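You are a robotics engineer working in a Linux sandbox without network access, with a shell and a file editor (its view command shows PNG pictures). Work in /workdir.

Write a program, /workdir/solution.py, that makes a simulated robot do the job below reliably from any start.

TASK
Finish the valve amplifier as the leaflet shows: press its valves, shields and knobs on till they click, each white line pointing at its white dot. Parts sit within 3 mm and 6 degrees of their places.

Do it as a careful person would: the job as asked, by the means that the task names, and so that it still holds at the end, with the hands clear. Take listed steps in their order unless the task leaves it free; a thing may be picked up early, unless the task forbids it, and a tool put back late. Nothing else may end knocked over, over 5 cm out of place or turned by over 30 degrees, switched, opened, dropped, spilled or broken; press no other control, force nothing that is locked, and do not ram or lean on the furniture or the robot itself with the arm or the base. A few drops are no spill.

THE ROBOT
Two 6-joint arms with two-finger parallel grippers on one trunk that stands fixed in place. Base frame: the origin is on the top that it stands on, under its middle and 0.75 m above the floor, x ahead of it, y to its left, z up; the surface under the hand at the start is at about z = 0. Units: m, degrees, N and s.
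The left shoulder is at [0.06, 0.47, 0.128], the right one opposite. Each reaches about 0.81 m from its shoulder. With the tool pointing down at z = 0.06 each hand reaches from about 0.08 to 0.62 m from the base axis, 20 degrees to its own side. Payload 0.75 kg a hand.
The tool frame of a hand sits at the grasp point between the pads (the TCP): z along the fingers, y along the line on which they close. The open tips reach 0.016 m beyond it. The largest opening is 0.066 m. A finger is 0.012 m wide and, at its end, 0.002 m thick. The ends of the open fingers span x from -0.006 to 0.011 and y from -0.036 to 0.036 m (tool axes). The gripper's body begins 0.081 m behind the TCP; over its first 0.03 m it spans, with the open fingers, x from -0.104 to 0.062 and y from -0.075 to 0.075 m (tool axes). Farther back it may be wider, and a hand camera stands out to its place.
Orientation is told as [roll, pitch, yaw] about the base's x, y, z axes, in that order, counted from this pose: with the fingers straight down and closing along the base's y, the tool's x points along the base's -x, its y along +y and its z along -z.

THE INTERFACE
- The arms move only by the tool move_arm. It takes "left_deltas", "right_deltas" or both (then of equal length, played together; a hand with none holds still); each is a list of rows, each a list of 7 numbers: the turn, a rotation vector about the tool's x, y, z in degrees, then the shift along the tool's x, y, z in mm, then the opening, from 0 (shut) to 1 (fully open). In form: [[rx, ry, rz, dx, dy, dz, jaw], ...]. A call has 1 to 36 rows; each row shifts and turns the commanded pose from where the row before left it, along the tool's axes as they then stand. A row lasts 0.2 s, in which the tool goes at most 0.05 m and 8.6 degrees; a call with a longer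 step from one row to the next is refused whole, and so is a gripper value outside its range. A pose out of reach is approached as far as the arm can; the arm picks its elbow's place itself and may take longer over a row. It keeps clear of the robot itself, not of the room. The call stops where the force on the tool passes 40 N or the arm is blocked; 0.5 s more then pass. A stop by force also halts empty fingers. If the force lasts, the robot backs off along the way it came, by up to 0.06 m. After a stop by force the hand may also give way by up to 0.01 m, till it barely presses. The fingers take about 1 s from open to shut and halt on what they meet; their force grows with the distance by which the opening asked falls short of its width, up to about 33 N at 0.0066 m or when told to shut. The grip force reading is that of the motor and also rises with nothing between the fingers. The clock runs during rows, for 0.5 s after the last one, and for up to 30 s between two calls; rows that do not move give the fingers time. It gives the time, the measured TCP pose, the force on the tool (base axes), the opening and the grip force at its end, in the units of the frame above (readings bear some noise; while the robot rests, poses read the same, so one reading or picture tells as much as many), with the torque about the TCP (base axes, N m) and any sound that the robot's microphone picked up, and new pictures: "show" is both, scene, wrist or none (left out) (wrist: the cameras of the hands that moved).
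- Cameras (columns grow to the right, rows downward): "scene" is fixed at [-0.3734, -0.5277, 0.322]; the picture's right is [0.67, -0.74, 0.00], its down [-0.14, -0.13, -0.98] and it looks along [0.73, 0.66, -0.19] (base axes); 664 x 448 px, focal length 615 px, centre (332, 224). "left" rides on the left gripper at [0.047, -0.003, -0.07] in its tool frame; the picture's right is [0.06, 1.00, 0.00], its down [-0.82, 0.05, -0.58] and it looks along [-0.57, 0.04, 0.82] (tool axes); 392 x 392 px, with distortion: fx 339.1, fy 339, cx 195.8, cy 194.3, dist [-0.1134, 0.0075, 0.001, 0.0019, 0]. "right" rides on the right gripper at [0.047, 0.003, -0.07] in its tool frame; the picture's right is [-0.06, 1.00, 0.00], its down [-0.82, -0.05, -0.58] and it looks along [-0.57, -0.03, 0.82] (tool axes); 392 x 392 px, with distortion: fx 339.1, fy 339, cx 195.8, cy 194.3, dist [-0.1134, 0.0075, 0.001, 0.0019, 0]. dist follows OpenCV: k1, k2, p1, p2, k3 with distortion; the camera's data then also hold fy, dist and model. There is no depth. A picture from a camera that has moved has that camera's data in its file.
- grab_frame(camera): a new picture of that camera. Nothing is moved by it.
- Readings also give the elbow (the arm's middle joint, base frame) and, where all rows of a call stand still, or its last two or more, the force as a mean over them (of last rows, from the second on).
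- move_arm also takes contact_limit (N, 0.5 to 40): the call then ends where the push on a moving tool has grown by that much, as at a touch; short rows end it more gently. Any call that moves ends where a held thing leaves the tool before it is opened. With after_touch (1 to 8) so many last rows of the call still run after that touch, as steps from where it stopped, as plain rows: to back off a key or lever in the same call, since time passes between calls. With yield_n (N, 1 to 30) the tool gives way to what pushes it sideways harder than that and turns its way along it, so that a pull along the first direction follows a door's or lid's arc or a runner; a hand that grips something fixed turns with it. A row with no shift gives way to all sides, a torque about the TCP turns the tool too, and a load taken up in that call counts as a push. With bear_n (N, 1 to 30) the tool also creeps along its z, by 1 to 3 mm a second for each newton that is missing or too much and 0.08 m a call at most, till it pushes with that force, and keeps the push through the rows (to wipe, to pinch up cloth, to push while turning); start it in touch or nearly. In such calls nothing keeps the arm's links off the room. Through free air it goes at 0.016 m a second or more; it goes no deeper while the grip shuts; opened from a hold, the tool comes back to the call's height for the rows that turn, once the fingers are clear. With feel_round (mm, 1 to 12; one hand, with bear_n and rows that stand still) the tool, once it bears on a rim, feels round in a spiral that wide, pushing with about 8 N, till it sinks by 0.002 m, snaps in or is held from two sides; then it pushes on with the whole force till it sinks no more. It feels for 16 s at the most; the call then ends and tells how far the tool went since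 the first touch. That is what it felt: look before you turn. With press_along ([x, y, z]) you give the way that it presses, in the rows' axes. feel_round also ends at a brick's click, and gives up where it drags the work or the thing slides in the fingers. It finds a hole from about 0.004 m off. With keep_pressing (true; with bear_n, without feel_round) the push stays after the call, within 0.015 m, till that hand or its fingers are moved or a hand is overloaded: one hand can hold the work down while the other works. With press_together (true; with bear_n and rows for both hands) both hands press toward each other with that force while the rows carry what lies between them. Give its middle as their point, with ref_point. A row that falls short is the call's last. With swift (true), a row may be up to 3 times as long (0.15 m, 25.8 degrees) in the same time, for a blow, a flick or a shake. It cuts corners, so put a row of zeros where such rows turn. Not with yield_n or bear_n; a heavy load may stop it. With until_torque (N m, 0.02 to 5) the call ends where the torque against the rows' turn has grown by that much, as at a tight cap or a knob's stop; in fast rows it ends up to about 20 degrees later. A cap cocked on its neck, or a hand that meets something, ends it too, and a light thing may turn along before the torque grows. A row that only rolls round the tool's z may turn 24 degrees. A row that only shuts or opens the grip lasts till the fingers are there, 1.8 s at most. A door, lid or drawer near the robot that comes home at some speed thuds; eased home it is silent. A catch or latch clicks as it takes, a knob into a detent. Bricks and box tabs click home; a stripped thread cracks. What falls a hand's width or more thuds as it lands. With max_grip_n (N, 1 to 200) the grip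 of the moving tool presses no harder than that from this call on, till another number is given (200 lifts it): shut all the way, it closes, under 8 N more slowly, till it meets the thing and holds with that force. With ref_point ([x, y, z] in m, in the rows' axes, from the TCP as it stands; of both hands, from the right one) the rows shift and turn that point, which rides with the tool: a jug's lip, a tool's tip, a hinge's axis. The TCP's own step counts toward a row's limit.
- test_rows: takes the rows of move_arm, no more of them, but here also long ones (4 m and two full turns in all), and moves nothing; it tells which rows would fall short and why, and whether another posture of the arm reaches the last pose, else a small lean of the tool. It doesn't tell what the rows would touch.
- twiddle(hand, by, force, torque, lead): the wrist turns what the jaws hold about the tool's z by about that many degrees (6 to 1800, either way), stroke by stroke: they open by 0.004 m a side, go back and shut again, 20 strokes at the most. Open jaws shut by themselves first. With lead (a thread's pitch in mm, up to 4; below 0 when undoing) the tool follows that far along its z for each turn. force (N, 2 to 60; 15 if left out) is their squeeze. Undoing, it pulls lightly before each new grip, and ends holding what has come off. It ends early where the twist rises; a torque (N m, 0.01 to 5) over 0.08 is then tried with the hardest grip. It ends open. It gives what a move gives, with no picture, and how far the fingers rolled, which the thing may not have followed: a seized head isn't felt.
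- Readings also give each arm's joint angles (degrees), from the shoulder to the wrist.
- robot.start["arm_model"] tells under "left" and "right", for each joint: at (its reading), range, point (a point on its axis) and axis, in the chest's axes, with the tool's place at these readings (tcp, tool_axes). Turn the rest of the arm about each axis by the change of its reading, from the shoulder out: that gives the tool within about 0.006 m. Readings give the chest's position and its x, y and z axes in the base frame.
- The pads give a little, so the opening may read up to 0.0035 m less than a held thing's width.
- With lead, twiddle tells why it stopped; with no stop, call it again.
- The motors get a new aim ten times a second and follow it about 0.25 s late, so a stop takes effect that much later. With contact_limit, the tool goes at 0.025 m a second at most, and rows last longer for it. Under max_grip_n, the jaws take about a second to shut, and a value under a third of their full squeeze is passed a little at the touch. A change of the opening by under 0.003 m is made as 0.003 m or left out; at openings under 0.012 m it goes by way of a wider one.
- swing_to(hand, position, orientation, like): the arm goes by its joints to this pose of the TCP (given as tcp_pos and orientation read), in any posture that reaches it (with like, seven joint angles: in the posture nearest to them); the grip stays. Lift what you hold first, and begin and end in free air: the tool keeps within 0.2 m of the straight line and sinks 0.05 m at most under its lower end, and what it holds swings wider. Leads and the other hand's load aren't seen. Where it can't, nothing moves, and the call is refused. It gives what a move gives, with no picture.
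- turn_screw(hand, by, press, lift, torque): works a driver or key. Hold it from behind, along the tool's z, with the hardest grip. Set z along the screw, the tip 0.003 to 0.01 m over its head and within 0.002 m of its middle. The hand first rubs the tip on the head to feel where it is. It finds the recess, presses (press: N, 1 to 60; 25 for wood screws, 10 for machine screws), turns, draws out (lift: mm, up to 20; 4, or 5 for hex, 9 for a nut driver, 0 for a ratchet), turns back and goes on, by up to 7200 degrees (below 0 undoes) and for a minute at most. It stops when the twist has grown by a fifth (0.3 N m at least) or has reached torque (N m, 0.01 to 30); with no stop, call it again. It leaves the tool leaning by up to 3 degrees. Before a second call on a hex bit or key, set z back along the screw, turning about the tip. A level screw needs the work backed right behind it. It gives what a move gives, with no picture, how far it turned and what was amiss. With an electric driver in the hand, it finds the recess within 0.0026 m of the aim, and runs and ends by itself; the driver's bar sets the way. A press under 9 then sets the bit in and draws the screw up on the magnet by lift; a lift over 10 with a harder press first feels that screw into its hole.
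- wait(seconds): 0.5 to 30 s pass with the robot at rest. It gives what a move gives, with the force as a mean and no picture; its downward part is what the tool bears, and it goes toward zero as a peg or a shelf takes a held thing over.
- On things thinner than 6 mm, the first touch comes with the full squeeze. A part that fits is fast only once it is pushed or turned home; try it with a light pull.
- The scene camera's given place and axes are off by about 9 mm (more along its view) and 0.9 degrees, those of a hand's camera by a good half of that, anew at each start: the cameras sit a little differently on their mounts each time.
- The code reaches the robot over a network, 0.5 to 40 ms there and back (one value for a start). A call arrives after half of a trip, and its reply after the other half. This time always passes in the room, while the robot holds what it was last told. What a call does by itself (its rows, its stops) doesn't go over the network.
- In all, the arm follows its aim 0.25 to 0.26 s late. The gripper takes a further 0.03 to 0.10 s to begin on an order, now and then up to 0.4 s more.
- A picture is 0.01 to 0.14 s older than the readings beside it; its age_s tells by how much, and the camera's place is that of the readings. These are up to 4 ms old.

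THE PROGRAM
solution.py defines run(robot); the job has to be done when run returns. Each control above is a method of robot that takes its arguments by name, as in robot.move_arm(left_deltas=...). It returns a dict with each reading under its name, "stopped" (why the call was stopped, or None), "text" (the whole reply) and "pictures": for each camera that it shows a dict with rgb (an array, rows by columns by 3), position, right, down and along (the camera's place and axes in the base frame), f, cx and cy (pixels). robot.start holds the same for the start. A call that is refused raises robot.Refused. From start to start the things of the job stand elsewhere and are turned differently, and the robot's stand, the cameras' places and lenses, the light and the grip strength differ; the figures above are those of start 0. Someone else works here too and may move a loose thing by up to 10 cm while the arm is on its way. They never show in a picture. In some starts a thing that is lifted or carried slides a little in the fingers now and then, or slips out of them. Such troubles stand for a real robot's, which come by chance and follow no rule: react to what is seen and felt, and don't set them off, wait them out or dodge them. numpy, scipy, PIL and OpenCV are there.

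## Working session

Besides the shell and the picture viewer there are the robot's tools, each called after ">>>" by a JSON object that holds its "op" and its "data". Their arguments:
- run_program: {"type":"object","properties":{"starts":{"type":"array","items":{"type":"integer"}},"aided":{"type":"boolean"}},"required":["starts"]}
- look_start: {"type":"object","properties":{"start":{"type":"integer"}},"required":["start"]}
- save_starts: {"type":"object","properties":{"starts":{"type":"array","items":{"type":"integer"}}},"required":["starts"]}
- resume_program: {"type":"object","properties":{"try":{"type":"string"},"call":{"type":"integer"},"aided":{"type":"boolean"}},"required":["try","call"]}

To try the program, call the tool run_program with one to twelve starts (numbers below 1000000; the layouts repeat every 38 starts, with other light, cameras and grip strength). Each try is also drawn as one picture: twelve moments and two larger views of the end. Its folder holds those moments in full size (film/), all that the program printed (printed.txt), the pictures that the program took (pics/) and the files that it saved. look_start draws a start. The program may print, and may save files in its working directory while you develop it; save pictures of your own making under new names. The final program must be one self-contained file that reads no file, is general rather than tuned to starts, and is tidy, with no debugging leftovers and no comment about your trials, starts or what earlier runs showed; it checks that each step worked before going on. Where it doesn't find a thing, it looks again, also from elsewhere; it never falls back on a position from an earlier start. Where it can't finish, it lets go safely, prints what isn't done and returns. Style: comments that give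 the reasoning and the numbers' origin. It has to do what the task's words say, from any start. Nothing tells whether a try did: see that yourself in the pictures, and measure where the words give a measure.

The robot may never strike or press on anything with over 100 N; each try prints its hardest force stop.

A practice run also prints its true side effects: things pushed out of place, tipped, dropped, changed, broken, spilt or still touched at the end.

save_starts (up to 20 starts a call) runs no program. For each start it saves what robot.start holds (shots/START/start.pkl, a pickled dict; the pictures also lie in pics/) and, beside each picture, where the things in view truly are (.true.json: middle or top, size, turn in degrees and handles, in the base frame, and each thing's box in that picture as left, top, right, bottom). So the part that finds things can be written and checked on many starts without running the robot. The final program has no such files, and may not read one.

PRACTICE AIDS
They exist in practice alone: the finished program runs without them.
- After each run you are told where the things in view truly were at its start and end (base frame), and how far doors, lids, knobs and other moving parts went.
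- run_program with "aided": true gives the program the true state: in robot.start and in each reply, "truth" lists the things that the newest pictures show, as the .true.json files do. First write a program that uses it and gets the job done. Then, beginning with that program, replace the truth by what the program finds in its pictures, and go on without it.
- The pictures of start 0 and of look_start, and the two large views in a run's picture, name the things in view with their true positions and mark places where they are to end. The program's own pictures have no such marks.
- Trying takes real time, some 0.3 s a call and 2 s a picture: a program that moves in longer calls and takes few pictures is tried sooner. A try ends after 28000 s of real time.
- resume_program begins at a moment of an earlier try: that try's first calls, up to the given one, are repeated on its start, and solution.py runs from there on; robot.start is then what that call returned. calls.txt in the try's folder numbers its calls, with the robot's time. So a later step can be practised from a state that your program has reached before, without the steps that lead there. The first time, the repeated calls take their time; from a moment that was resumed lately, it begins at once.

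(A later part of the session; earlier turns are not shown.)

```bash
cd /workdir; sed -n 1,350p src/f_job.py
```

```text
# --------------------------------------------------------------------------- the job

# The leaflet's steps. Of the two shields the inner one goes first, while it has room on one side.
STEPS = [(SHORT, 0), (SHORT, 1), (TALL, 2), (TALL, 3), (SHIELD, 1), (SHIELD, 0), (KNOB, 0), (KNOB, 1), (KNOB, 2)]
MOVES_FOR_A_STEP = 10
# A spigot or a shaft finds its hole from 1.5 mm off, so tries 2 mm apart leave no gap.
# The hand itself scatters by 1 mm, so the middle is worth a second try.
SEARCH = [0 * EX] * 2 + [heading(k * 60 * DEG) * 2 * MM for k in (0, 2, 4, 1, 3, 5)] + [
    heading(k * 30 * DEG) * 3.8 * MM for k in range(12)]
# How far behind its goal the tool may come to rest without having met anything.
SLACK = 3 * MM
# The joints' friction shows as up to 15 N; more than that is a touch. While the arm keeps moving the same
# way, that reading changes by less than 4 N from step to step.
FIRM_TOUCH, LIGHT_TOUCH = 17, 4
# Push fits go home under 30 N at most; at 40 N the robot stops by itself.
PRESS_FORCES = (14, 18, 22, 26, 30, 33)
# The quality of a fit is about 0.25 where a part is, and under 0.05 where there is none.
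LIKELY, CERTAIN = 0.07, 0.13
# A white line has a contrast of 0.5 to 1.2; a highlight, or a line in glare, has under 0.4.
LEGIBLE = 0.42


class Job:
    def __init__(self, robot):
        self.driver = Driver(robot)
        self.arms = list(self.driver.arms.values())
        self.scene = Scene(self.arms)
        self.rng = np.random.default_rng(0)
        self.overview, self.last_seen = [], {}
        self.worked_at, self.mended, self.excused = np.zeros(3), [], 0
        # The arm at work, the part in its hand, that part's pose in the tool frame and a picture of it there.
        self.arm, self.part, self.held, self.sight = self.arms[0], None, None, None

    # ------------------------------------------------------------------ moving

    def obstacles(self, arm):
        other, = (other for other in self.arms if other is not arm)
        return self.scene.solids(self.part) + arm_solids(other, self.driver.joints(other))

    def balls(self, arm):
        if self.part is None:
            return hand_balls(arm.opening)
        skin = self.held @ self.part.kind.skin[::3]
        return hand_balls(arm.opening, np.c_[skin, np.zeros(len(skin))])

    def go(self, arm, q):
        """Moves through free air; False if it didn't get there. From a stop it goes back the way it came."""
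        if not arm.in_step:
            self.driver.take_command(arm)
        route = find_route(self.obstacles(arm), arm, self.driver.joints(arm), q, self.balls(arm), self.rng)
        for via in route or []:
            start = self.driver.joints(arm)
            try:
                self.driver.follow(arm, [via])
            except Stopped:
                self.check_hold()
                self.driver.follow(arm, [start])
                return False
        return bool(route)

    def use(self, arm):
        """The arms take turns, so the other one gets out of the way."""
        if arm is not self.arm:
            self.go(self.arm, PARKED)
            self.arm = arm

    def use_nearer(self, point):
        self.use(min(self.arms, key=lambda arm: np.linalg.norm(arm.shoulder - point) - 0.05 * (arm is self.arm)))

    def slide(self, tool):
        """Moves in a straight line."""
        start = self.driver.tool(self.arm)
        count = int(start.gap(tool)[0] / (12 * MM)) + 1
        self.driver.follow(self.arm, [self.arm.solve(start.toward(tool, (k + 1) / count)) for k in range(count)])

    def sink(self, tool, steering, touch=FIRM_TOUCH):
        """Moves down to a pose, and gives how far the tool stays behind. Where friction holds it back it comes
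        on when more is asked; where it doesn't, it has met something. Friction also makes a sinking arm stray
        sideways. The shift `steering` makes up for both, and is improved in place while the way is free."""
        out, lead, behind = way_out(tool), 0, np.inf
        while True:
            self.slide(tool.shifted(steering - out * lead))
            before, behind = behind, (self.driver.tool(self.arm).p - tool.p) @ out
            if behind < SLACK:
                break
            if before - behind < 1.2 * MM or self.driver.force(self.arm) @ out > touch:
                return behind
            lead += 3 * MM
        tip = self.held @ (-UP * self.part.kind.length / 2) if self.part else np.zeros(3)
        steering -= 0.7 * (self.driver.tool(self.arm) @ tip - tool @ tip) + out * lead
        steering.clip(np.array([-4, -4, -6]) * MM, np.array([4, 4, 1]) * MM, out=steering)
        return behind

    def descend(self, tool, last):
        """Comes down to a height above a tool pose, in steps so short that a touch on the way stays light."""
        arm, out, steering = self.arm, way_out(tool), np.zeros(3)
        height = (self.driver.tool(arm).p - tool.p) @ out
        self.driver.settle(arm, tool.shifted(out * height), 1 * MM, 2)
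        while height > last:
            height = max(height - (7 if height > 20 * MM else 4.5) * MM, last)
            if self.sink(tool.shifted(out * height), steering) > SLACK:
                arm.barred.append(arm.solve(tool))
                raise Setback("the hand met something on its way down")

    def clear_of(self, tool, least, balls):
        """The lowest pose on the way out of a tool pose in which the hand is in free air."""
        solids, best = self.obstacles(self.arm), (-np.inf, tool)
        for rise in least + np.arange(0, 90, 10) * MM:
            pose = tool.shifted(way_out(tool) * rise)
            q = self.arm.reach(pose)
            if q is None:
                break
            best = max(best, (min(arm_room(solids, self.arm, q, balls), 14 * MM), pose), key=lambda option: option[0])
        return best[1]

    def approach(self, tool, least):
        above = self.clear_of(tool, least, self.balls(self.arm))
        if above is tool or not self.go(self.arm, self.arm.solve(above)):
            raise Setback("there is no way there")
        # Over many rows, the robot's command drifts some millimetres from the one that is tracked.
        self.driver.take_command(self.arm)

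    def reach_for(self, arm, tool, opening):
        self.use(arm)
        self.driver.set_opening(arm, opening)
        self.approach(tool, 30 * MM)

    def withdraw(self, least=20 * MM):
        """An empty hand rises till its fingers could also shut."""
        balls = np.vstack([self.balls(self.arm)] + [hand_balls(0)] * (self.part is None))
        self.slide(self.clear_of(self.driver.tool(self.arm), least, balls))

    # ------------------------------------------------------------------ looking

    def evidences(self, views):
        return [Evidence(view, self.scene.boxes()) for view in views]

    def others(self, part):
        return [other for other in self.scene.parts if other is not part]

    def view_of(self, target, distances, slants, merit):
        """Takes a picture from the best viewpoint that the arm can get to, if there is any."""
        arm = self.arm
        options = viewpoints(self.obstacles(arm), arm, self.driver.joints(arm), target, distances, slants, merit, self.rng)
        for _, q in zip(range(6), options):
            if self.go(arm, q):
                if arm.opening < FULL_OPENING:
                    self.driver.set_opening(arm, FULL_OPENING)
                return self.driver.look(arm)
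        return None

    def views_of(self, target, count, distances=(0.28, 0.34)):
        """Pictures from above and from sides as different as may be."""
        views = []

        def novelty(directions, _):
            sides = [unit(view.camera.p - target) for view in views]
            return np.min([np.linalg.norm(directions - side, axis=1) for side in sides], 0) if views else 4 * directions[:, 2]

        for _ in range(count):
            views += filter(None, [self.view_of(target, distances, (0, 35), novelty)])
        return views

    def find_amp(self, places):
        """Looks down on one place after another."""
        for x, y in places:
            self.use_nearer([x, y, 0])
            for view in self.views_of(np.array([x, y, DECK]), 1):
                amp = search_amp(view)
                if amp:
                    return flat_pose(*amp.p[:2], yaw_of(amp))
        raise Missing("the amplifier is not to be seen")

    def calibrate_arms(self):
        """Each arm looks at the amplifier from postures as different as may be."""
        amp = self.find_amp([(0.3, 0.05), (0.3, 0.2), (0.3, -0.1), (0.38, 0.1), (0.22, 0), (0.3, -0.25), (0.3, 0.35)] * 2)
        sightings = []
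        for arm in sorted(self.arms, key=lambda arm: arm is not self.arm):
            self.use(arm)
            tried = []

            def novelty(directions, postures):
                changes = [np.linalg.norm((postures - q) * [2, 2, 1.5, 1, 1.3, 0.6], axis=1) for q in tried]
                return np.min(changes, 0) if tried else directions[:, 2]

            for _ in range(16):
                view = self.view_of(amp @ AMID_MARKS, (0.17, 0.3), (0, 38), novelty)
                if not view:
                    continue
                tried.append(view.q)
                seen, marks, _ = track_amp(view, amp, 20 * MM)
                if len(marks) < 12:
                    seen, marks, _ = track_amp(view, search_amp(view) or amp, 3 * MM)
                if len(marks) >= 12:
                    sightings.append((view, view.camera.inv() @ seen))
                    amp, misses = calibrate(self.arms, amp, sightings)
                    if sum(view.arm is arm and miss < 1.5 * MM for (view, _), miss in zip(sightings, misses)) >= 9:
                        break
        self.scene.amp = amp

    def sight_amp(self, near, count):
        """The amplifier's pose as the mean of some views; None if they don't show it near the given pose."""
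        tracked = [track_amp(view, near, 3 * MM) for view in self.views_of(near @ AMID_MARKS, count, (0.22, 0.3))]
        steps = [np.r_[UP * wrapped(yaw_of(amp) - yaw_of(near)), (amp @ (UP * DECK) - near.p)[:2], 0]
                 for amp, marks, _ in tracked if len(marks) >= 10]
        return near.nudged(np.mean(steps, 0)) if steps else None

    def follow_amp(self):
        """The amplifier is light and may have been shifted, along with what is fitted on it."""
        old = self.scene.amp
        amp = self.sight_amp(old, 1)
        self.note("amp", amp and amp.gap(old))
        if amp and np.dot(amp.gap(old), (1, 0.08)) < 2 * MM:
            return
        if not amp:
            evidences = [Evidence(view, []) for view in self.views_of(old @ AMID_MARKS, 4)]
            amp = find_flat(AMPLIFIER, evidences, old.p[:2] - 0.11, old.p[:2] + 0.11, yaw_of(old) + np.array([-0.7, 0.7]), self.rng)
        amp = amp and self.sight_amp(amp, 4)
        if not amp:
            raise Setback("the amplifier is not to be seen")
        self.scene.amp = amp
        for part in self.scene.fitted():
            part.pose = goal_place(amp, *part.fitted).pose

    def follow_board(self):
        """Each valve that goes into the foam or out of it drags the board by a few millimetres."""
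        old = self.scene.valve_board
        self.use_nearer(old.p)
        views = self.views_of(old @ (UP * FOAM_TOP), 4, (0.22, 0.27))
        self.scene.valve_board = None
        board = find_flat(VALVE_BOARD, self.evidences(views), old.p[:2] - 30 * MM, old.p[:2] + 30 * MM,
                          yaw_of(old) + np.array([-0.3, 0.3]), self.rng)
        self.scene.valve_board = board or old
        if not board:
            raise Missing("the valves' board is not where it was")

    def survey(self):
        """Finds the boards, the leaflet and the parts that are still loose. The valves belong on the left,
        the other parts on the right."""
        scene, rng, y, views = self.scene, self.rng, self.scene.amp.p[1], {}
        for arm in sorted(self.arms, key=lambda arm: arm is not self.arm):
            self.use(arm)
            views[arm.side] = [view for x, out in ((0.2, 0.17), (0.4, 0.17), (0.42, 0.35), (0.2, 0.35))
                               for view in self.views_of(np.array([x, y + np.sign(arm.shoulder[1]) * out, 20 * MM]), 4)]
        left, right = views["left"], views["right"]
        self.overview = left + right
        scene.leaflet = scene.leaflet or find_flat(LEAFLET, self.evidences(left[4:8] + right[4:8]),
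                                                   (0.48, y - 0.22), (0.68, y + 0.22), (-2, -1.15), rng)
        scene.valve_board = scene.knob_board = None
        scene.valve_board = find_flat(VALVE_BOARD, self.evidences(left[:8]), (0.12, y + 0.1), (0.48, y + 0.4), (0, np.pi), rng)
        scene.knob_board = find_flat(KNOB_BOARD, self.evidences(right[:8]), (0.12, y - 0.4), (0.48, y - 0.1), (0, np.pi), rng)
        scene.parts = scene.fitted()
        scene.fence()
        self.gather(VALVES, left, (0.08, y + 0.05, 0), (0.54, y + 0.45, 8 * MM))
        self.gather((SHIELD, KNOB), right, (0.08, y - 0.42, 0), (0.54, y - 0.05, 8 * MM))
        for kind in scene.missing():
            self.search(kind, self.last_seen.get(kind, [0.3, y + (0.18 if kind in VALVES else -0.18), 0]))

    def gather(self, kinds, views, low, high, sure=CERTAIN):
        """Adds what the views show of missing parts; those that are not sure have to pass a closer look."""
        known = len(self.scene.parts)
        if set(kinds) & set(self.scene.missing()):
            find_parts(kinds, self.evidences(views), self.scene, low, high, self.rng)
        self.scene.fence()
        for part in self.scene.parts[known:]:
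            if part.quality < sure:
                self.examine(part)

    def search(self, kind, near):
        """Looks closely at one patch of the table after another for a part that the survey didn't show.
        It may also have fallen on the foam or the amplifier."""
        patches = [np.array([x, self.scene.amp.p[1] + y, 0]) for x in (0.17, 0.31, 0.45) for y in np.arange(-3, 4) * 0.15]
        for patch in sorted(patches, key=lambda patch: np.linalg.norm(patch - near)):
            if kind in self.scene.missing():
                self.use_nearer(patch)
                views = self.views_of(patch + UP * 30 * MM, 6, (0.21, 0.27))
                self.gather([kind], views, patch - [0.11, 0.11, 0], patch + [0.11, 0.11, DECK], np.inf)

    def bare(self, points):
        """Whether the table at these points has its usual colour in most views, so that nothing lies there."""
        votes = np.zeros((2, len(points)))
        for view in self.overview:
            uv = view.project(points)
            tint = np.log(sample(view.rgb, uv) + 20.0) - np.log(np.median(view.rgb[::8, ::8], (0, 1)) + 20)
            plain = np.linalg.norm(tint - tint.mean(-1, keepdims=True), axis=-1) < 0.25
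            votes += view.inside(uv) * np.array([plain, ~plain])
        return np.all(votes[0] > votes[1])

    def examine(self, part):
        """Close views tell just how a part lies, which end is its top and where its white line is.
        If they don't show it, it is struck from the scene."""
        others = self.others(part)
        screens = self.scene.boxes() + [other.solid() for other in others]
        axis, start = part.pose.R[:, 2], self.rng.uniform(0, 7)
        if part.upright():
            wishes = [heading(start + k * 90 * DEG) + UP for k in (0, 1, 2, 3, 0.5, 1.5, 2.5, 3.5)]
        else:
            ends, across = unit(axis - axis * UP), unit(np.cross(axis, UP))
            wishes = [ends + UP * 0.6, across + UP * 2, -ends + UP * 0.6, -across + UP * 2] * 2
        self.use_nearer(part.pose.p)
        evidences, part.quality = [], 0
        for count, wish in enumerate(wishes, 1):
            def merit(directions, _):
                sight = room(screens, part.pose.p + np.arange(20, 140, 10)[:, None, None] * MM * directions, 8 * MM)
                return 3 * directions @ unit(wish) + 100 * np.minimum(sight.min(0) - 8 * MM, 0)

            evidences += self.evidences(filter(None, [self.view_of(part.pose.p, (0.15, 0.22), (10, 62), merit)]))
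            if count >= 4 and len(evidences) >= 2:
                if refit(part, evidences, others, self.rng) and part.quality > CERTAIN or part.quality < LIKELY / 2:
                    break
        if part.quality < LIKELY or not part.rests(self.scene):
            self.scene.parts.remove(part)
        return part in self.scene.parts

    def line_miss(self, knob):
        """By how much a knob's line is turned from where it should be. Views in which glare hides it hardly count."""
        others, found = self.others(knob), [(0, 0.3)]
        for evidence in self.evidences(self.views_of(knob.pose.p, 3, (0.15, 0.19))):
            found.append(line_turn(KNOB, aligned(KNOB, knob.pose, evidence, 1.5 * MM, others)[0], evidence, others))
        self.note("knob", found)
        angles, contrasts = np.transpose(found)
        return np.average(angles, weights=contrasts ** 6)

    # ------------------------------------------------------------------ handling

    def grasp(self, part, grip):
        """Lowers the open fingers round a part and shuts them."""
        driver, arm, tool = self.driver, self.arm, part.pose @ grip_poses(grip)
        self.descend(tool, 2 * MM)
        driver.settle(arm, tool, 0.8 * MM, 3)
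        driver.set_opening(arm, 0)
        width, opening = grip_spans(part.kind, grip)
        # The pads give, so the opening reads up to 3.5 mm less than the part's width.
        if abs(driver.width(arm) + 1.5 * MM - width) > 4 * MM:
            driver.set_opening(arm, opening)
            raise Setback(f"the fingers missed a {part.kind.name}")
        # They also draw the part into their middle.
        held = driver.tool(arm).inv() @ part.pose
        self.part, self.held = part, Pose(axes_from(held.R[:, 2] * [1, 0, 1], held.R[:, 0]), held.p * [1, 0, 1])
        self.sight = Evidence(driver.look(arm), [])

    def take(self, arm, part, grip):
        """Picks a part up, after a last look to see that it is still there."""
        kind, pose = part.kind, part.pose
        self.reach_for(arm, pose @ grip_poses(grip), grip_spans(kind, grip)[1])
        quality = aligned(kind, pose, *self.evidences([self.driver.look(arm)]), 1.5 * MM, self.others(part))[1]
        self.note("pre", quality)
        if quality < LIKELY:
```

```bash
cd /workdir; sed -n 351,700p src/f_job.py; cat x_dev.py mk.sh
```

```text
            if not self.examine(part):
                raise Missing(f"a {kind.name} is not where it was")
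            if part.pose.gap(pose)[0] > 2 * MM:
                raise Setback(f"a {kind.name} has been moved")
            part.pose = pose
            self.reach_for(arm, pose @ grip_poses(grip), grip_spans(kind, grip)[1])
        self.grasp(part, grip)
        self.withdraw(25 * MM)

    def check_hold(self):
        if self.part and self.driver.width(self.arm) < 2 * MM:
            kind, self.part = self.part.kind, None
            self.last_seen[kind] = self.driver.tool(self.arm).p
            raise Missing(f"a {kind.name} has slipped out")

    def watch(self, with_line):
        """Looks at the part in the hand and follows it if it has slid or, as its white line tells, rolled.
        True if that comes to more than 1.5 mm or 3 degrees."""
        kind, before = self.part.kind, self.held
        evidence = Evidence(self.driver.look(self.arm), [])
        self.check_hold()
        slide = slide_between(kind, self.held, self.sight, evidence, self.rng)
        if slide:
            self.held, self.sight = slide @ self.held, evidence
            self.note("slid", before)
        if with_line:
            angle, contrast = line_turn(kind, evidence.view.tool @ self.held, evidence)
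            self.note("line", evidence.view, angle, contrast)
            if contrast > LEGIBLE:
                self.held = self.held @ Pose(turn(UP * angle))
        return np.dot(self.held.gap(before), (1, 0.03)) > 1.5 * MM

    def aim(self, place, spans, least):
        """The held part's pose at a place, with the roll that suits the hand best."""
        costs, clearance = place.costs([self.arm], self.scene.solids(self.part), place.rolled() @ self.held.inv(), spans)
        roll = np.argmin(costs[0] + place.onward)
        if clearance[roll] < least:
            raise Setback(f"a {self.part.kind.name} has slid so that the hand has no room")
        return place.rolled()[roll]

    def straighten(self, goal, spans, least):
        """Turns a part that has entered its place till its white line points at the dot."""
        for _ in range(4):
            self.watch(True)
            at = self.driver.tool(self.arm) @ self.held
            miss = wrapped(yaw_of(self.aim(goal, spans, least)) - yaw_of(at))
            if abs(miss) < 1.2 * DEG:
                return
            self.slide(at.nudged(np.r_[UP * miss, 0, 0, 0]) @ self.held.inv())

    def check_tipping(self, pose):
        """A part that is pressed on a rim may tip between the pads, and then pushes the hand aside."""
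        before, foot = self.held, -UP * self.part.kind.length / 2
        if self.part.kind is not SHIELD:
            self.watch(False)
        stray = np.linalg.norm((self.driver.tool(self.arm) @ self.held @ foot - pose @ foot)[:2])
        if stray > 7 * MM or self.held.gap(before)[1] > 5 * DEG:
            raise Setback(f"a {self.part.kind.name} has tipped in the fingers")

    def lower(self, pose, entry):
        """Lowers the part into or onto something, to just short of its seat. Where it stays behind it has met
        a rim, and is tried anew a little to one side."""
        def tool(height, offset):
            return pose.shifted(UP * height + offset) @ self.held.inv()

        # A shield that is over its valve has little play, and would lever the valve out.
        driver, sleeve = self.driver, entry > 20 * MM
        height, snaps, steering = entry + 2 * MM, driver.snaps, np.zeros(3)
        for offset in np.array(SEARCH[1:8] * 2) * 0.6 if sleeve else SEARCH:
            # A run-up in free air teaches the steering.
            self.slide(tool(height + 12 * MM, offset))
            for ahead in (8, 4, 0):
                self.sink(tool(height + ahead * MM, offset), steering)
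            touch, free = FIRM_TOUCH if sleeve else driver.force(self.arm)[2] + LIGHT_TOUCH, True
            while free:
                aim = max(height - 7 * MM, 2 * MM)
                height = aim + self.sink(tool(aim, offset), steering.copy(), touch)
                self.note("low", aim, height, offset)
                self.check_hold()
                if height < 5.5 * MM or driver.snaps > snaps:
                    return
                free = aim > 4.5 * MM and height - aim < (SLACK if driver.force(self.arm)[2] < touch else SLACK / 2)
                touch = FIRM_TOUCH
            self.check_tipping(pose)
            # A rim stops a part 9 mm or more above its seat; below that it is in, and only sticks.
            if height < 7.5 * MM:
                return
            height = height + 2 * MM if sleeve else max(height, entry) + 2 * MM
        raise Setback(f"a {self.part.kind.name} doesn't go in")

    def lean(self, tool, force):
        """Commands the tool as far beyond a pose as it takes to push straight down there."""
        arm, q = self.arm, self.arm.solve(tool)
        self.driver.play(arm, [q + arm.sag(q) + arm.trim + arm.wind_up(q, np.r_[-UP * force, 0, 0, 0])] * 4)

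    def relax(self):
        self.lean(self.driver.tool(self.arm), 0)

    def press(self, tool):
        """Pushes down ever harder till there is a click, or till the fingers slide. The soft arm would wander
        off under the load, so it is steered back over the given pose."""
        snaps, aim, heights = self.driver.snaps, tool.p, []
        for force in PRESS_FORCES:
            here = self.driver.tool(self.arm).p
            heights.append(here[2])
            if self.driver.snaps > snaps or heights[:2][-1] - here[2] > 4 * MM:
                break
            aim = np.r_[(aim + 0.6 * (tool.p - here))[:2], here[2]]
            self.lean(Pose(tool.R, aim), force)
            self.note("press", force)
        # Let go under load, the arm would jump.
        self.relax()

    def push_home(self, part):
        """Presses a part in its place with the fingertips; on a shield they stand on either side of its hole.
        Gives how much higher than expected its top has turned out to be."""
        opening = (23 if part.kind is SHIELD else 4) * MM
        grips = np.array([(part.kind.length / 2, FINGER[-1, 0], pitch * DEG, roll, 0)
                          for pitch in (0, -12, 12, -24, 24) for roll in ROLLS])
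        arm, grip = best_grip(self.arms, self.scene.solids(part), part, grips, opening)
        tool = part.pose @ grip_poses(grip)
        self.reach_for(arm, tool, opening)
        self.driver.settle(arm, tool.shifted(UP * 9 * MM))
        self.slide(tool.shifted(UP * 2 * MM))
        self.press(tool)
        height = self.driver.tool(arm).p[2] - tool.p[2]
        self.withdraw()
        return height

    def put(self, place, spans, least):
        """Puts the held part down, or fits it. `least` is the room that the hand has to have there."""
        driver, arm = self.driver, self.arm
        snaps, pops = driver.snaps, driver.pops
        # A shield is too smooth to be pressed while it is held; it gets a push from above later.
        pressed = place.final and self.part.kind is not SHIELD
        for _ in range(3):
            self.check_hold()
            pose = self.aim(place, spans, least)
            self.approach(pose @ self.held.inv(), place.entry + 14 * MM)
            if not self.watch(pressed):
                break
        if place.entry:
            self.lower(pose, place.entry)
        else:
            self.descend(pose @ self.held.inv(), 9 * MM)
            driver.settle(arm, pose.shifted(UP * 5 * MM) @ self.held.inv())
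            self.slide(pose.shifted(UP * -1.5 * MM) @ self.held.inv())
        self.relax()
        if driver.pops > pops:
            raise Setback("a fitted part has popped out")
        # A valve can't be turned once it has clicked, so its line is set first.
        if pressed and driver.snaps == snaps:
            self.straighten(place, spans, least)
        if pressed and driver.snaps == snaps:
            self.press(driver.tool(arm))
        self.release(pose, spans[1])

    def release(self, pose, opening):
        self.part.pose, self.part.lined, self.part = pose, False, None
        self.driver.set_opening(self.arm, opening)
        self.withdraw()

    def put_back(self):
        """After a setback, the part in the hand goes back to where it was taken from. Failing that, it is let
        down where it is. One that has clicked stays, since pulling on it would lift the amplifier."""
        part, spans = self.part, self.driver.width(self.arm) + np.array([1, 9]) * MM
        if part.fitted:
            self.relax()
            self.release(part.pose, spans[1])
            return
        plugged = part.upright() and (part.kind in VALVES or part.pose.p[2] > DECK)
        try:
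            self.withdraw(25 * MM)
            self.put(Place(part.pose, plugged * goal_place(self.scene.amp, part.kind, 0).entry), spans, -6 * MM)
        except Setback:
            self.check_hold()
        while self.part:
            tool = self.driver.tool(self.arm)
            lowest = (tool @ self.held @ part.kind.skin)[:, 2].min()
            if lowest < 0 or self.sink(tool.shifted(UP * -8 * MM), np.zeros(3)) > SLACK:
                self.relax()
                self.release(self.driver.tool(self.arm) @ self.held, spans[1])

    def set_knob(self, knob):
        """A knob has some 10 degrees of play on its shaft, so its line is checked from above and set right."""
        goal = goal_place(self.scene.amp, *knob.fitted)
        for _ in range(3):
            knob.pose = goal.pose
            miss = self.line_miss(knob)
            knob.lined = abs(miss) < 3.5 * DEG
            if knob.lined:
                return
            grips, holding = grip_grid(KNOB)
            holding = holding + unseen_cost(KNOB, grips, self.arm.mount())
            arm, grip = best_grip(self.arms, self.scene.solids(knob), knob, grips, grip_spans(KNOB, grips), holding)
            knob.pose, spans = goal.pose @ Pose(turn(UP * miss)), grip_spans(KNOB, grip)
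            self.reach_for(arm, knob.pose @ grip_poses(grip), spans[1])
            self.grasp(knob, grip)
            self.straighten(goal, spans, -2 * MM)
            self.relax()
            self.release(goal.pose, spans[1])
        print("Not certain: a knob's line may be off its dot.")
        knob.lined = True

    # ------------------------------------------------------------------ deciding

    def plan(self, part, goal):
        """Stops are weighed only if the way without them is poor."""
        scene, stops = self.scene, []
        for level in range(3):
            if level == 1 and part.kind not in VALVES:
                stops = level_places(scene, part, True, self.bare, self.rng)
            elif level == 1 and scene.valve_board:
                self.follow_board()
                stops = free_holes(scene, part)
            elif level == 2:
                stops += level_places(scene, part, False, self.bare, self.rng)
            plan = plan_move(self.arms, scene.solids(part), part, goal, stops, self.rng)
            if plan.cost < 5.5 + level * 4:
                break
        return plan

    def choose(self, kind, goal):
        """The first move toward a goal, for the first part that proves easy to get at. One that lies on the
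        amplifier has to be cleared from there in any case."""
        loose, plans = sorted(self.scene.loose(kind), key=lambda part: -part.pose.R[2, 2]), []
        if not loose:
            raise Missing(f"no {kind.name} is to be seen")
        for part in [part for part in loose if self.scene.on_amp(part)] or loose:
            self.last_seen[kind] = part.pose.p
            if not self.examine(part):
                raise Missing(f"a {kind.name} is not where it was")
            plans.append(self.plan(part, goal))
            self.note("plan", plans[-1])
            if plans[-1].room > 2 * MM:
                break
        return min(plans, key=lambda plan: plan.cost)

    def advance(self, step):
        """Makes one move toward a step: the one that fits its part, or one that puts it down handier."""
        driver, kind, goal = self.driver, step[0], goal_place(self.scene.amp, *step)
        plan = self.choose(kind, goal)
        if plan.room < -4 * MM:
            raise Setback(f"the hand can't get at a {kind.name}")
        part, final = plan.part, plan.place.final
        self.take(plan.arm, part, plan.grip)
        snaps, self.worked_at = driver.snaps, plan.place.pose.p
        try:
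            self.put(plan.place, grip_spans(kind, plan.grip, RELEASE_GAP), min(plan.room - 2 * MM, 1 * MM))
            if final and driver.snaps == snaps:
                height = self.push_home(part)
                if abs(height) > 3 * MM and driver.snaps == snaps:
                    part.pose = part.pose.shifted(UP * height)
                    raise Setback(f"a {kind.name} doesn't go home")
                part.fitted = step
        finally:
            if final and driver.snaps > snaps:
                part.fitted, part.pose = step, goal.pose

    def unheard(self):
        """How many of the parts that count as fitted have not been heard to click home and stay."""
        return len(self.scene.fitted()) - (self.driver.snaps - self.driver.pops) - self.excused

    def mend(self):
        """Presses the parts near the last place of work till all clicks are accounted for."""
        fitted = sorted(self.scene.fitted(), key=lambda part: np.linalg.norm(part.pose.p - self.worked_at))
        covered = [(SHORT, part.fitted[1]) for part in fitted if part.kind is SHIELD]
        for part in [part for part in fitted if part.fitted not in covered][:5]:
            if self.unheard() > 0 and part not in self.mended:
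                self.mended.append(part)
                self.push_home(part)
        if self.unheard() > 0:
            print("Not certain: a part is in its place, but was not heard to click.")
        self.excused, self.mended = self.excused + self.unheard(), []

    def take_stock(self):
        """Brings the scene up to date and makes sure of what has been fitted."""
        if self.scene.amp:
            self.follow_amp()
        else:
            self.calibrate_arms()
        if not self.overview:
            self.survey()
        self.mend()
        for part in self.scene.fitted():
            if part.kind is KNOB and not part.lined:
                self.set_knob(part)

    def recover(self):
        """Empties the hand and brings it into free air."""
        self.check_hold()
        if self.part:
            self.put_back()
        else:
            self.withdraw()
        for part in self.scene.parts:
            part.lined = False

    def to_do(self):
        return [step for step in STEPS if step not in [part.fitted for part in self.scene.parts]]

    def note(self, *things):  # DEV
        pass  # DEV

    def work(self):
        """Makes moves till all is fitted. After a setback it recovers, and surveys anew if something is missing."""
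        moves, shaken = Counter(), False
        for arm in self.arms:
            self.go(arm, PARKED)
        while moves[len(self.to_do())] < MOVES_FOR_A_STEP:
            moves[len(self.to_do())] += 1
            try:
                if shaken:
                    self.recover()
                    shaken = False
                self.take_stock()
                if not self.to_do():
                    break
                self.advance(self.to_do()[0])
            except Setback as setback:
                print(f"Setback: {setback}.")
                self.note("SETBACK", setback)
                shaken = True
                if isinstance(setback, Missing):
                    self.overview = []

    def finish(self):
        """Leaves the hands empty and clear, and tells what isn't done."""
        for _ in range(3):
            try:
                self.recover()
                if self.go(self.arm, PARKED):
                    break
            except Setback as setback:
                print(f"Setback: {setback}.")
        for kind, index in self.to_do():
            print(f"Not done: the {kind.name} in place {index + 1}, counted from the GAIN side.")


def run(robot):
    job = Job(robot)
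    try:
        job.work()
    finally:
        job.finish()


import sys,pickle,time,traceback,resource
np.set_printoptions(precision=2,suppress=True,linewidth=200)
NAMES={'short valve':'short valve','tall valve':'tall valve','shield':'valve shield','knob':'pointer knob'}
class Dev(Job):
    def __init__(s,robot):
        super().__init__(robot);s.V=[];s.L=[];s.T={};s.G=None;s.tag='cal';s.t0=time.process_time();s.truth=[];s.acc=[];s.nset=0
        look=s.driver.look
        def mylook(arm):
            v=look(arm);v.n=len(s.V);s.truth=s.driver.reply.get('truth',[])
            for t in s.truth:
                if t['name']=='valve amplifier': s.T['amp']=t
                if t['name'] in('valve amplifier','valve board','knob board','amplifier leaflet'):
                    u=s.U.setdefault(t['name'],t)
                    if np.linalg.norm(np.subtract(u['centre'],t['centre']))>.0025 or abs(u['yaw']-t['yaw'])>1.5: s.P('  MOVED',t['name'],np.subtract(t['centre'],u['centre'])/MM,t['yaw']-u['yaw']);s.U[t['name']]=t
            s.V.append(dict(side=v.arm.side,q=v.q,width=v.width,tag=s.tag,t=s.driver.reply['clock'],truth=[t for t in s.truth if t['name'] in NAMES.values() or 'board' in t['name'] or t['name']=='valve amplifier'],part=s.part and s.part.kind.name,held=s.part and (s.held.R,s.held.p),
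                 parts=[(p.kind.name,p.pose.R,p.pose.p) for p in s.scene.parts],
                 pic=dict(jpg=cv2.imencode('.jpg',v.rgb,[1,97,cv2.IMWRITE_JPEG_SAMPLING_FACTOR,cv2.IMWRITE_JPEG_SAMPLING_FACTOR_444])[1],f=v.focal[0],fy=v.focal[1],cx=v.centre[0],cy=v.centre[1],dist=v.dist)))
            return v
        s.driver.look=mylook;s.M=[];follow=s.driver.follow;s.f=open('log.txt','w')
        def myfollow(arm,path,**o):
            q0=s.driver.joints(arm);t0=s.driver.reply['clock'];ok=False
            try: follow(arm,path,**o);ok=True
            finally: s.M.append(dict(side=arm.side,q0=q0,path=np.array(path),trim=arm.trim.copy(),q1=s.driver.joints(arm),ok=ok,t0=t0,t1=s.driver.reply['clock'],who=sys._getframe(1).f_code.co_name,who2=sys._getframe(2).f_code.co_name,F=s.load(arm),held=s.part is not None,w=s.driver.width(arm)))
        s.driver.follow=myfollow;send=s.driver.send;receive=s.driver.receive
        def mysend(arm,*a,**o):
            try: send(arm,*a,**o)
            except Stopped as e:
                s.P('  STOP',[f.name for f in traceback.extract_stack()[-7:-1] if f.name not in('follow','myfollow','play')],str(e)[:110],(s.driver.joints(arm)/DEG).round(),arm.in_step);raise
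        s.driver.send=mysend
        def myreceive(r):
            receive(r);h=r.get('heard')
            if h:
                s.acc.append('<%s>'%h)
                if str(h)!='snap': s.P('  HEARD',h)
        s.driver.receive=myreceive;s.U={};tc=s.driver.take_command;s.tc=[]
        def mytc(arm):
            a=s.driver.tool(arm);t=s.driver.reply['clock'];tc(arm);d=a.gap(s.driver.tool(arm))[0]/MM;s.tc.append((d,s.driver.reply['clock']-t,arm.in_step))
            if d>3 or not arm.in_step: s.P('  RESYNC %.1f'%d,arm.in_step)
        s.driver.take_command=mytc
    def load(s,arm): return np.array(s.driver.reply.get(arm.side+'_mean force',s.driver.reply[arm.side+'_ft_force']))
    def P(s,*a): print('%4.0f %3d'%(s.driver.reply['clock'],len(s.V)),*a,flush=True,file=s.f)
    def cmp(s,kind,pose,line=True):
        T=[t for t in s.truth if t['name']==NAMES[kind.name]]
        if not T or s.G is None: return ''
        t=min(T,key=lambda t:np.linalg.norm(s.G@np.array(t['centre'])-pose.p));o='e%.1f,%.1f,%.1f t%.0f/%d'%(*((pose.p-s.G@np.array(t['centre']))/MM),np.arccos(pose.R[2,2].clip(-1,1))/DEG,t['tilt'])
        if line and t['tilt']<15 and kind is not SHIELD: o+=' y%.1f'%(wrapped(yaw_of(pose)-yaw_of(s.G)-(t['yaw']-(135 if kind is KNOB else 90))*DEG)/DEG)
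        return o
    def hl(s,tag):
        s.tag=tag;v=s.driver.look(s.arm);return '[%s w%.1f %s]'%(tag,v.width/MM,s.cmp(s.part.kind,v.tool@s.held))
    def calibrate_arms(s):
        super().calibrate_arms();t=s.T.get('amp');s.P('cal',s.scene.amp.p,'cpu %.0f'%(time.process_time()-s.t0))
        if t: s.G=s.scene.amp@flat_pose(*t['centre'][:2],t['yaw']*DEG).inv()
    def survey(s):
        s.tag='survey';super().survey();sc=s.scene;s.P('survey',[int(bool(x)) for x in(sc.leaflet,sc.valve_board,sc.knob_board)],' '.join('%s%.0f:%.2f'%(p.kind.name[:3],np.arccos(p.pose.R[2,2].clip(-1,1))/DEG,p.quality) for p in sc.parts if not p.fitted),'MISSING' if sc.missing() else '','cpu %.0f'%(time.process_time()-s.t0))
    def search(s,*a):
        s.tag='search';s.P('search');super().search(*a);s.P('searched',[k.name for k in s.scene.missing()])
    def examine(s,part):
        tag=s.tag;s.tag='examine';n=len(s.V);r=super().examine(part);s.tag=tag
        s.P('examine',part.kind.name,(part.pose.p/MM).round(),'n',len(s.V)-n,'q%.2f f%.0f'%(part.quality,getattr(part,'margin',0)),'l%.2f'%part.line[1] if getattr(part,'line',None) else '',s.cmp(part.kind,part.pose),'' if r else 'GONE');return r
    def press(s,tool):
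        super().press(tool);s.acc.append('d%s'%((s.driver.tool(s.arm).p-tool.p)/MM).round(1))
        if s.part: s.acc.append(s.hl('pressed'))
    def push_home(s,part):
        s.acc=[];h=np.nan
        try: h=super().push_home(part);return h
        finally: s.tag='pushed';s.driver.look(s.arm);s.P('   push',part.kind.name,s.arm.side,' '.join(s.acc),'h%.1f'%(h/MM),s.cmp(part.kind,part.pose));s.acc=[]
    def grasp(s,*a):
        s.tag='closed';super().grasp(*a);s.acc.append('[closed w%.1f %s]'%(s.sight.view.width/MM,s.cmp(s.part.kind,s.sight.view.tool@s.held)))
    def take(s,*a):
        s.tag='pre';s.acc=[]
        try: super().take(*a)
        finally: s.P('  ',' '.join(s.acc))
    def watch(s,line):
        s.tag='line' if line else 'hover';r=super().watch(line)
        if not line: s.acc.append('[hover %s]'%s.cmp(s.part.kind,s.driver.tool(s.arm)@s.held,False))
        return r
    def follow_amp(s):
        s.tag='amp';a=s.scene.amp;super().follow_amp()
        if a is not s.scene.amp: s.P('AMP SHIFT',np.array(a.gap(s.scene.amp))/[MM,DEG])
    def follow_board(s):
        s.tag='board';a=s.scene.valve_board;super().follow_board();b=s.scene.valve_board;t=[t for t in s.truth if t['name']=='valve board']
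        s.P('board',(b.p-a.p)[:2]/MM,'e',(b.p-s.G@np.array(t[0]['centre']))[:2]/MM if t and s.G else '')
    def line_miss(s,k):
        s.tag='knob';s.acc=[];m=super().line_miss(k);s.P('knob miss %.1f'%(m/DEG),*s.acc,s.cmp(KNOB,k.pose));s.acc=[];return m
    def release(s,*a):
        if s.tag!='pressed': s.acc.append(s.hl('down'))
        super().release(*a)
    def put(s,place,*a):
        part=s.part;s.acc=[];s.tag='put';n=s.driver.snaps
        try: super().put(place,*a)
        finally: s.P('  ',' '.join(s.acc));s.acc=[]
        s.tag='after';s.driver.look(s.arm);s.P('  put',s.cmp(part.kind,part.pose,place.final),'CLICKED' if s.driver.snaps>n else '')
    def note(s,w,*a):
        if w=='plan':
            p=a[0];g=p.grip
            s.P('plan',p.part.kind.name,'NONE' if g is None else '%s c%.1f r%.1f h%.0f b%.0f p%.0f roll%.0f g%.1f > %s %s'%(p.arm.side,p.cost,p.room/MM,(g[0]+p.part.kind.length/2)/MM,g[1]/MM,g[2]/DEG,g[3]/DEG,g[4]/MM,'GOAL' if p.place.final else 'UP' if p.place.pose.R[2,2]>.9 else 'LIE',(p.place.pose.p/MM).round()),'cpu %.0f'%(time.process_time()-s.t0))
        elif w=='pre': s.acc.append('pre%.2f'%a[0])
        elif w=='low': s.acc.append('%.0f:%.1f'%(a[0]/MM,a[1]/MM))
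        elif w=='press': s.acc.append('F%d:%.0f'%(a[0],s.load(s.arm)[2]))
        elif w=='line': s.acc.append('[L%.1f c%.2f %s]'%(a[1]/DEG,a[2],s.cmp(s.part.kind,a[0].tool@s.held)))
        elif w=='slid': s.acc.append('SLID%s,%.0f'%(((s.held.p-a[0].p)/MM).round(1),s.held.gap(a[0])[1]/DEG))
        elif w=='knob': s.acc+=['%.1f/%.2f'%(x/DEG,c) for x,c in a[0][1:]]
        elif w=='amp': s.P('amp',np.array(a[0])/[MM,DEG] if a[0] else 'UNSEEN')
        else:
            s.P(w,*a);s.nset+=1
            if s.nset>7 or s.driver.reply['clock']>5500: raise RuntimeError('too many setbacks')
    def dump(s):
        sc=s.scene;f=lambda p:p and (p.R,p.p)
        pickle.dump(dict(arms={a.side:dict(a.__dict__,command=None,nominal_mount=f(a.nominal_mount)) for a in s.arms},amp=f(sc.amp),G=f(s.G),V=s.V,M=s.M,flats=[f(p) for p in(sc.valve_board,sc.knob_board,sc.leaflet)]),open('log.pkl','wb'))
def run(robot):
    j=Dev(robot)
    try: j.work()
    except Exception: j.P(traceback.format_exc()[-700:])
    j.finish();j.P('END',len(j.to_do()),'sync',np.mean(j.tc,0),np.max(j.tc,0));j.dump();print('END fitted',len(j.scene.fitted()),'cpu %.0f'%(time.process_time()-j.t0),'MB',resource.getrusage(0).ru_maxrss//1024)
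cat src/*.py x_dev.py > solution.py; python3 -c "import solution"
```

```bash
cd /workdir; cat t51.py lg.py; ls runs | tail -20; grep -n "" runs/037_start32/log.txt | sed -n 1,200p | cut -c1-260 | grep -n -i -E "pop|setback|STOP|shield" | head -40
```

```text
# replays a transit: least room along the joint path, per solid
exec(open('lg.py').read())
import sys
np.set_printoptions(precision=1,suppress=True,linewidth=200)
f=logs(int(sys.argv[1]))[int(sys.argv[2])];arms,sc,V=log(f);D=pickle.load(open(f,'rb'));t=float(sys.argv[3])
m=min(D['M'],key=lambda m:abs(m['t1']-t));vi=min(i for i,d in enumerate(D['V']) if d['t']>=m['t1']);v=V[vi];sc.parts=v.parts;a=arms[m['side']];print(m['t0'],m['t1'],m['q0']/DEG,m['path'][-1]/DEG)
S=sc.solids();load=np.zeros((0,4))
if m['held']: sk=v.held@v.kind.skin;load=np.c_[sk,0*sk[:,0]]
B=hand_balls(m['w'],load)
for q in np.linspace(m['q0'],m['path'][-1],25):
    e,w,g=a.links(q,a.errors);P=np.vstack([g@B[:,:3],along(e,w,7)]);r=np.r_[B[:,3],[.042]*7]
    d=np.array([s.distance(P)-r for s in S]);i,k=np.unravel_index(d.argmin(),d.shape)
    print(g.p/MM,'%.0f'%(d.min()/MM),i,(S[i].pose.p/MM).round(),'load' if len(B)-len(load)<=k<len(B) else 'fore' if k>=len(B) else B[k,:3]/MM)
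exec(open('dat.py').read())
KN={k.name:k for k in SH.values()}
def logs(run): return {int(f.split('start')[1].split('/')[0]):f for f in sorted(glob.glob('runs/%03d_start*/log.pkl'%run))}
def log(f):
    D=pickle.load(open(f,'rb'));arms=aload(D['arms']);sc=Scene(arms.values());P=lambda x:x and Pose(*x)
    sc.amp=P(D['amp']);sc.valve_board,sc.knob_board,sc.leaflet=map(P,D['flats']);sc.clutter=[];G=P(D['G']);V=[]
    for n,d in enumerate(D['V']):
        v=View(arms[d['side']],d['q'],dict(d['pic'],rgb=cv2.imdecode(d['pic']['jpg'],1)),d['width']);v.n=n+1;v.tag=d['tag'];v.kind=KN.get(d['part']);v.held=P(d['held']);v.truth=d['truth'];v.G=G
        v.parts=[]
        for k,R,p in d['parts']: q=Part(KN[k],p,R[:,2]);q.pose=Pose(R,p);v.parts.append(q)
        V.append(v)
    return arms,sc,V
def draw(v,kind,pose,sc=1):
    im=cv2.resize(np.clip(255*(v.rgb/255)**.7,0,255).astype(np.uint8),None,fx=sc,fy=sc,interpolation=cv2.INTER_CUBIC);eye=unit(v.camera.p-pose.p);F=kind.frames(pose.R[None,:,2],eye[None])[0]
    k=int(round(np.arcsin(np.clip(F[:,2]@eye,-1,1))/(5*DEG)))+18;uv=(v.project(kind.lines.mean(1)@F.T+pose.p)+.5)*sc-.5
    for w,l in zip(kind.weights[k],uv):
        if w: cv2.circle(im,tuple((l*16).astype(int)),20,(0,255,0),-1,cv2.LINE_AA,4)
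    if kind is not SHIELD:
        for l in (v.project(pose@kind.line[::2])+.5)*sc-.5: cv2.circle(im,tuple((l*16).astype(int)),20,(0,120,255),-1,cv2.LINE_AA,4)
    cv2.putText(im,str(v.n),(4,14),0,.5,(255,255,0),1);return im
def tr(v,kind,pose):
    T=[t for t in v.truth if SH.get(t['name']) is kind]
    if not T: return None
    t=min(T,key=lambda t:np.linalg.norm(v.G@np.array(t['centre'])-pose.p));return v.G@np.array(t['centre']),t['tilt'],yaw_of(v.G)+(t['yaw']-(135 if kind is KNOB else 90))*DEG
036_start2
036_start20
036_start21
036_start3
036_start4
036_start6
036_start8
036_start9
037_start18
037_start22
037_start23
037_start24
037_start25
037_start26
037_start30
037_start31
037_start32
037_start33
037_start34
037_start35
48:48:1516 219 examine shield [ 353. -190.   46.] n 4 q0.23 f254  e2.1,0.0,-0.3 t0/0 
49:49:1516 219 plan shield right c2.0 r4.4 h64 b4 p-31 roll170 g8.7 > GOAL [316. 103.  88.] cpu 220
53:53:1608 225    push shield left F14:11 F18:18 <snap> F22:22 d[-0.6  1.4  0.2] h0.2 e-0.3,-0.1,0.0 t0/0
55:55:1645 230 examine shield [ 332. -110.   27.] n 4 q0.27 f168  e1.4,-0.2,-0.1 t91/90 
56:56:1645 230 plan shield right c6.7 r5.2 h63 b5 p41 roll89 g8.8 > UP [182.  84.  38.] cpu 234
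58:58:1697 232   HEARD pop
59:59:1717 233    <pop> [hover e0.6,-1.8,-0.0 t0/1]
60:60:1717 233 SETBACK a fitted part has popped out
64:64:1795 238    push shield left F14:15 F18:21 F22:20 F26:26 F30:34 F33:35 d[-0.   0.9  0.1] h0.1 e-0.3,-0.1,0.0 t0/0
68:68:1893 245 examine shield [ 333. -103.   27.] n 4 q0.29 f137  e0.7,0.4,-0.0 t90/90 
69:69:1893 245 plan shield right c6.9 r5.6 h63 b3 p45 roll91 g9.5 > UP [190.  27.  38.] cpu 257
74:74:2015 255 examine shield [190.  29.  38.] n 4 q0.40 f338  e0.1,-0.5,0.3 t0/0 
75:75:2015 255 plan shield left c0.8 r4.4 h56 b4 p-17 roll207 g7.9 > GOAL [313. 153.  88.] cpu 265
79:79:2102 261    push shield left F14:9 F18:16 F22:22 <snap> F26:27 d[-1.   0.4  0.2] h0.2 e0.1,-0.2,0.0 t0/0
85:85:2179 270 SETBACK a knob has slid so that the hand has no room
```

```bash
cd /workdir; export OMP_NUM_THREADS=1 OPENBLAS_NUM_THREADS=1; python3 t51.py 37 32 1697; cat t35.py; python3 t35.py 37 32 1660 1720
```

```text
1689.5 1696.6 [  42.    40.2   65.4   37.2  108.2 -130.4] [ 67.   15.7  78.2  49.   42.4 106.1]
[299.2 -93.3 106.5] 39 22 [ 332. -110.   27.] load
[295.4 -82.1 109. ] 31 27 [322.   3.  99.] [-17.1 -43.7 -37. ]
[291.6 -71.  112. ] 20 27 [322.   3.  99.] [-24.6 -43.7 -37. ]
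[287.8 -60.  115.5] 12 27 [322.   3.  99.] [-17.1 -43.7 -37. ]
[283.9 -49.1 119.4] 4 27 [322.   3.  99.] [-20.3 -38.8 -26. ]
[280.  -38.4 123.8] 1 27 [322.   3.  99.] [-12.7 -38.8 -26. ]
[276.  -27.8 128.6] 1 27 [322.   3.  99.] [ -5.1 -38.8 -26. ]
[271.9 -17.4 133.9] -0 27 [322.   3.  99.] [-12.7 -38.8 -26. ]
[267.8  -7.2 139.7] 1 27 [322.   3.  99.] [ -5.1 -38.8 -26. ]
[263.5   2.7 145.9] 5 27 [322.   3.  99.] [ -5.1 -38.8 -26. ]
[259.2  12.3 152.6] 12 27 [322.   3.  99.] [ -9.5 -43.7 -37. ]
[254.8  21.7 159.7] 18 27 [322.   3.  99.] [ -9.5 -43.7 -37. ]
[250.3  30.7 167.3] 27 27 [322.   3.  99.] [-17.1 -43.7 -37. ]
[245.8  39.4 175.2] 34 23 [316. 103.  88.] load
[241.1  47.7 183.6] 36 23 [316. 103.  88.] load
[236.4  55.6 192.4] 40 23 [316. 103.  88.] load
[231.6  63.  201.5] 46 23 [316. 103.  88.] load
[226.7  70.1 211. ] 54 23 [316. 103.  88.] load
[221.8  76.6 220.9] 62 23 [316. 103.  88.] load
[216.9  82.7 231. ] 72 23 [316. 103.  88.] load
[211.9  88.3 241.4] 78 27 [322.   3.  99.] [ -98.    0. -112.]
[206.9  93.3 252.2] 78 27 [322.   3.  99.] [ -98.    0. -112.]
[201.8  97.8 263.1] 69 0 [0. 0. 0.] [ 12. -60. -87.]
[196.8 101.8 274.3] 58 0 [0. 0. 0.] [ 12. -60. -87.]
[191.8 105.1 285.7] 49 0 [0. 0. 0.] [ 12. -60. -87.]
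exec(open('lg.py').read())
import sys
np.set_printoptions(precision=1,suppress=True,linewidth=200)
f=logs(int(sys.argv[1]))[int(sys.argv[2])];arms,sc,V=log(f);D=pickle.load(open(f,'rb'));t0,t1=map(float,sys.argv[3:5])
for m in D['M']:
    if t0<=m['t1']<=t1:
        a=arms[m['side']];T=a.tool(m['q1']);g=a.tool(m['path'][-1]);o=[]
        for nm,S in [('foot',sc.robot[1+SIDES.index(a.side)]),('trunk',sc.robot[0])]+[('b%d'%i,b) for i,b in enumerate(sc.boxes())]:
            B=hand_balls(m['w']);d=S.distance(g@B[:,:3])-B[:,3];k=d.argmin()
            if d[k]<.012: o.append('%s %.1f@%s'%(nm,d[k]/MM,(B[k,:3]/MM).round()))
        print('%.0f'%m['t1'],m['who'],m['who2'],m['ok'],'goal',g.p/MM,'miss',(T.p-g.p)/MM,'F',m['F'],'own%.0f'%(own_room(a,m['path'][-1],g)/MM),*o)
print('z',g.R[:,2],'x',g.R[:,0],'y',g.R[:,1],a.shoulder)
1662 go approach True goal [342.8 -89.9 143.1] miss [-1.  -0.6 -1.9] F [-1.3 -0.9 -0.3] own199
1667 go approach True goal [ 358.6 -118.7   61.3] miss [-0.2 -1.  -2.3] F [ 0.8 -0.3  0.6] own155
1670 settle descend True goal [ 358.6 -118.7   59.1] miss [-0.2 -0.9 -0.1] F [0.6 0.2 0.4] own155
1671 settle descend True goal [ 358.6 -118.7   59.1] miss [ 0.  -0.7 -0.3] F [1.2 0.7 1. ] own155
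1672 slide sink True goal [ 358.7 -118.5   52.1] miss [-0.5 -0.5 -1.7] F [-5.6 -3.8  0. ] own156
1674 slide sink True goal [ 359.  -118.    46.1] miss [-0.3 -0.6 -1.4] F [-2.8 -1.6  1.1] own156
1675 slide sink True goal [ 359.  -117.7   41.6] miss [-0.7 -1.   0. ] F [-5.3 -3.  -0.2] own156
1676 slide sink True goal [ 359.4 -117.3   36.4] miss [ 0.3 -0.6 -1.4] F [-0.8 -0.4  0.4] own156 b7 11.2@[ 8. 29. 16.]
1678 slide sink True goal [ 358.8 -117.3   34.3] miss [-0.1  0.  -0.1] F [ 4.   3.6 -0.1] own156 b7 9.2@[ 8. 29. 16.]
1679 settle grasp True goal [ 358.8 -118.    31.3] miss [-1.3  0.1 -0.6] F [-1.4 -1.5  0.7] own156 b7 6.2@[ 8. 29. 16.]
1680 settle grasp True goal [ 358.8 -118.    31.3] miss [-1.4  0.5 -0.3] F [-4.6 -2.3  0.4] own156 b7 6.2@[ 8. 29. 16.]
1682 settle grasp True goal [ 358.8 -118.    31.3] miss [-1.3  0.4 -0.4] F [2.  1.2 0. ] own156 b7 6.2@[ 8. 29. 16.]
1685 slide withdraw True goal [ 357.6 -118.2   56.2] miss [-0.4 -0.4 -5.7] F [ 1.3  0.6 -2.6] own156
1690 go approach True goal [300.2 -92.2 111.6] miss [-1.  -1.1 -5.1] F [ 4.4  4.5 -1.4] own153
1697 go approach True goal [191.8 105.1 285.7] miss [ 0.7  0.6 -2.6] F [2.6 5.4 1.9] own203
1699 go approach True goal [183.9  80.3  88.8] miss [-1.5  0.2  1.1] F [ 0.6 -1.9  0.5] own202
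1702 settle descend True goal [183.9  80.3  89.8] miss [-1.   0.4  0.9] F [-0.8 -1.  -0.7] own202
1703 settle descend True goal [183.9  80.3  89.8] miss [-0.6  0.1  0.4] F [-2.  -4.3 -0.7] own202
1705 slide sink True goal [183.9  80.3  82.8] miss [-1.1  0.4  2.4] F [-2.  -1.9  0.7] own203
1706 slide sink True goal [184.6  79.9  76.7] miss [-2.3  0.2  1.4] F [-4.1 -5.6 -0.6] own203
1707 slide sink True goal [185.8  80.1  72.4] miss [-0.9 -0.2  0.3] F [-1.9 -5.  -0.4] own203 b2 11.4@[ -98.    0. -112.]
1709 settle put True goal [183.9  80.3  69.8] miss [ 0.4 -1.3  0.5] F [-1.8 -6.6 -0.8] own203 b2 8.9@[ -98.    0. -112.]
1710 settle put True goal [183.9  80.3  69.8] miss [ 0.4 -0.2  0.9] F [-1.3 -3.   0. ] own203 b2 8.9@[ -98.    0. -112.]
1711 settle put True goal [183.9  80.3  69.8] miss [1.1 0.7 1. ] F [-1.1 -2.3  0.5] own203 b2 8.9@[ -98.    0. -112.]
1713 settle put True goal [183.9  80.3  69.8] miss [-0.2 -1.1 -0.6] F [-2. -5. -1.] own203 b2 8.9@[ -98.    0. -112.]
1714 settle put True goal [183.9  80.3  69.8] miss [-0.5 -0.3  0.5] F [ 0.1 -0.3  0.4] own203 b2 8.9@[ -98.    0. -112.]
1715 slide put True goal [183.9  80.3  63.3] miss [0.  1.1 1.9] F [-0.9 -1.   0.9] own203 b0 9.4@[ -98.    0. -112.] b2 2.7@[ -98.    0. -112.]
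1718 slide withdraw True goal [183.9  81.5  90.3] miss [-0.2 -0.5 -6.9] F [-0.5  0.5 -4. ] own203
z [-0.3  0.6 -0.8] x [-0.4  0.7  0.7] y [0.9 0.5 0. ] [ 0.1 -0.5  0.1]
```

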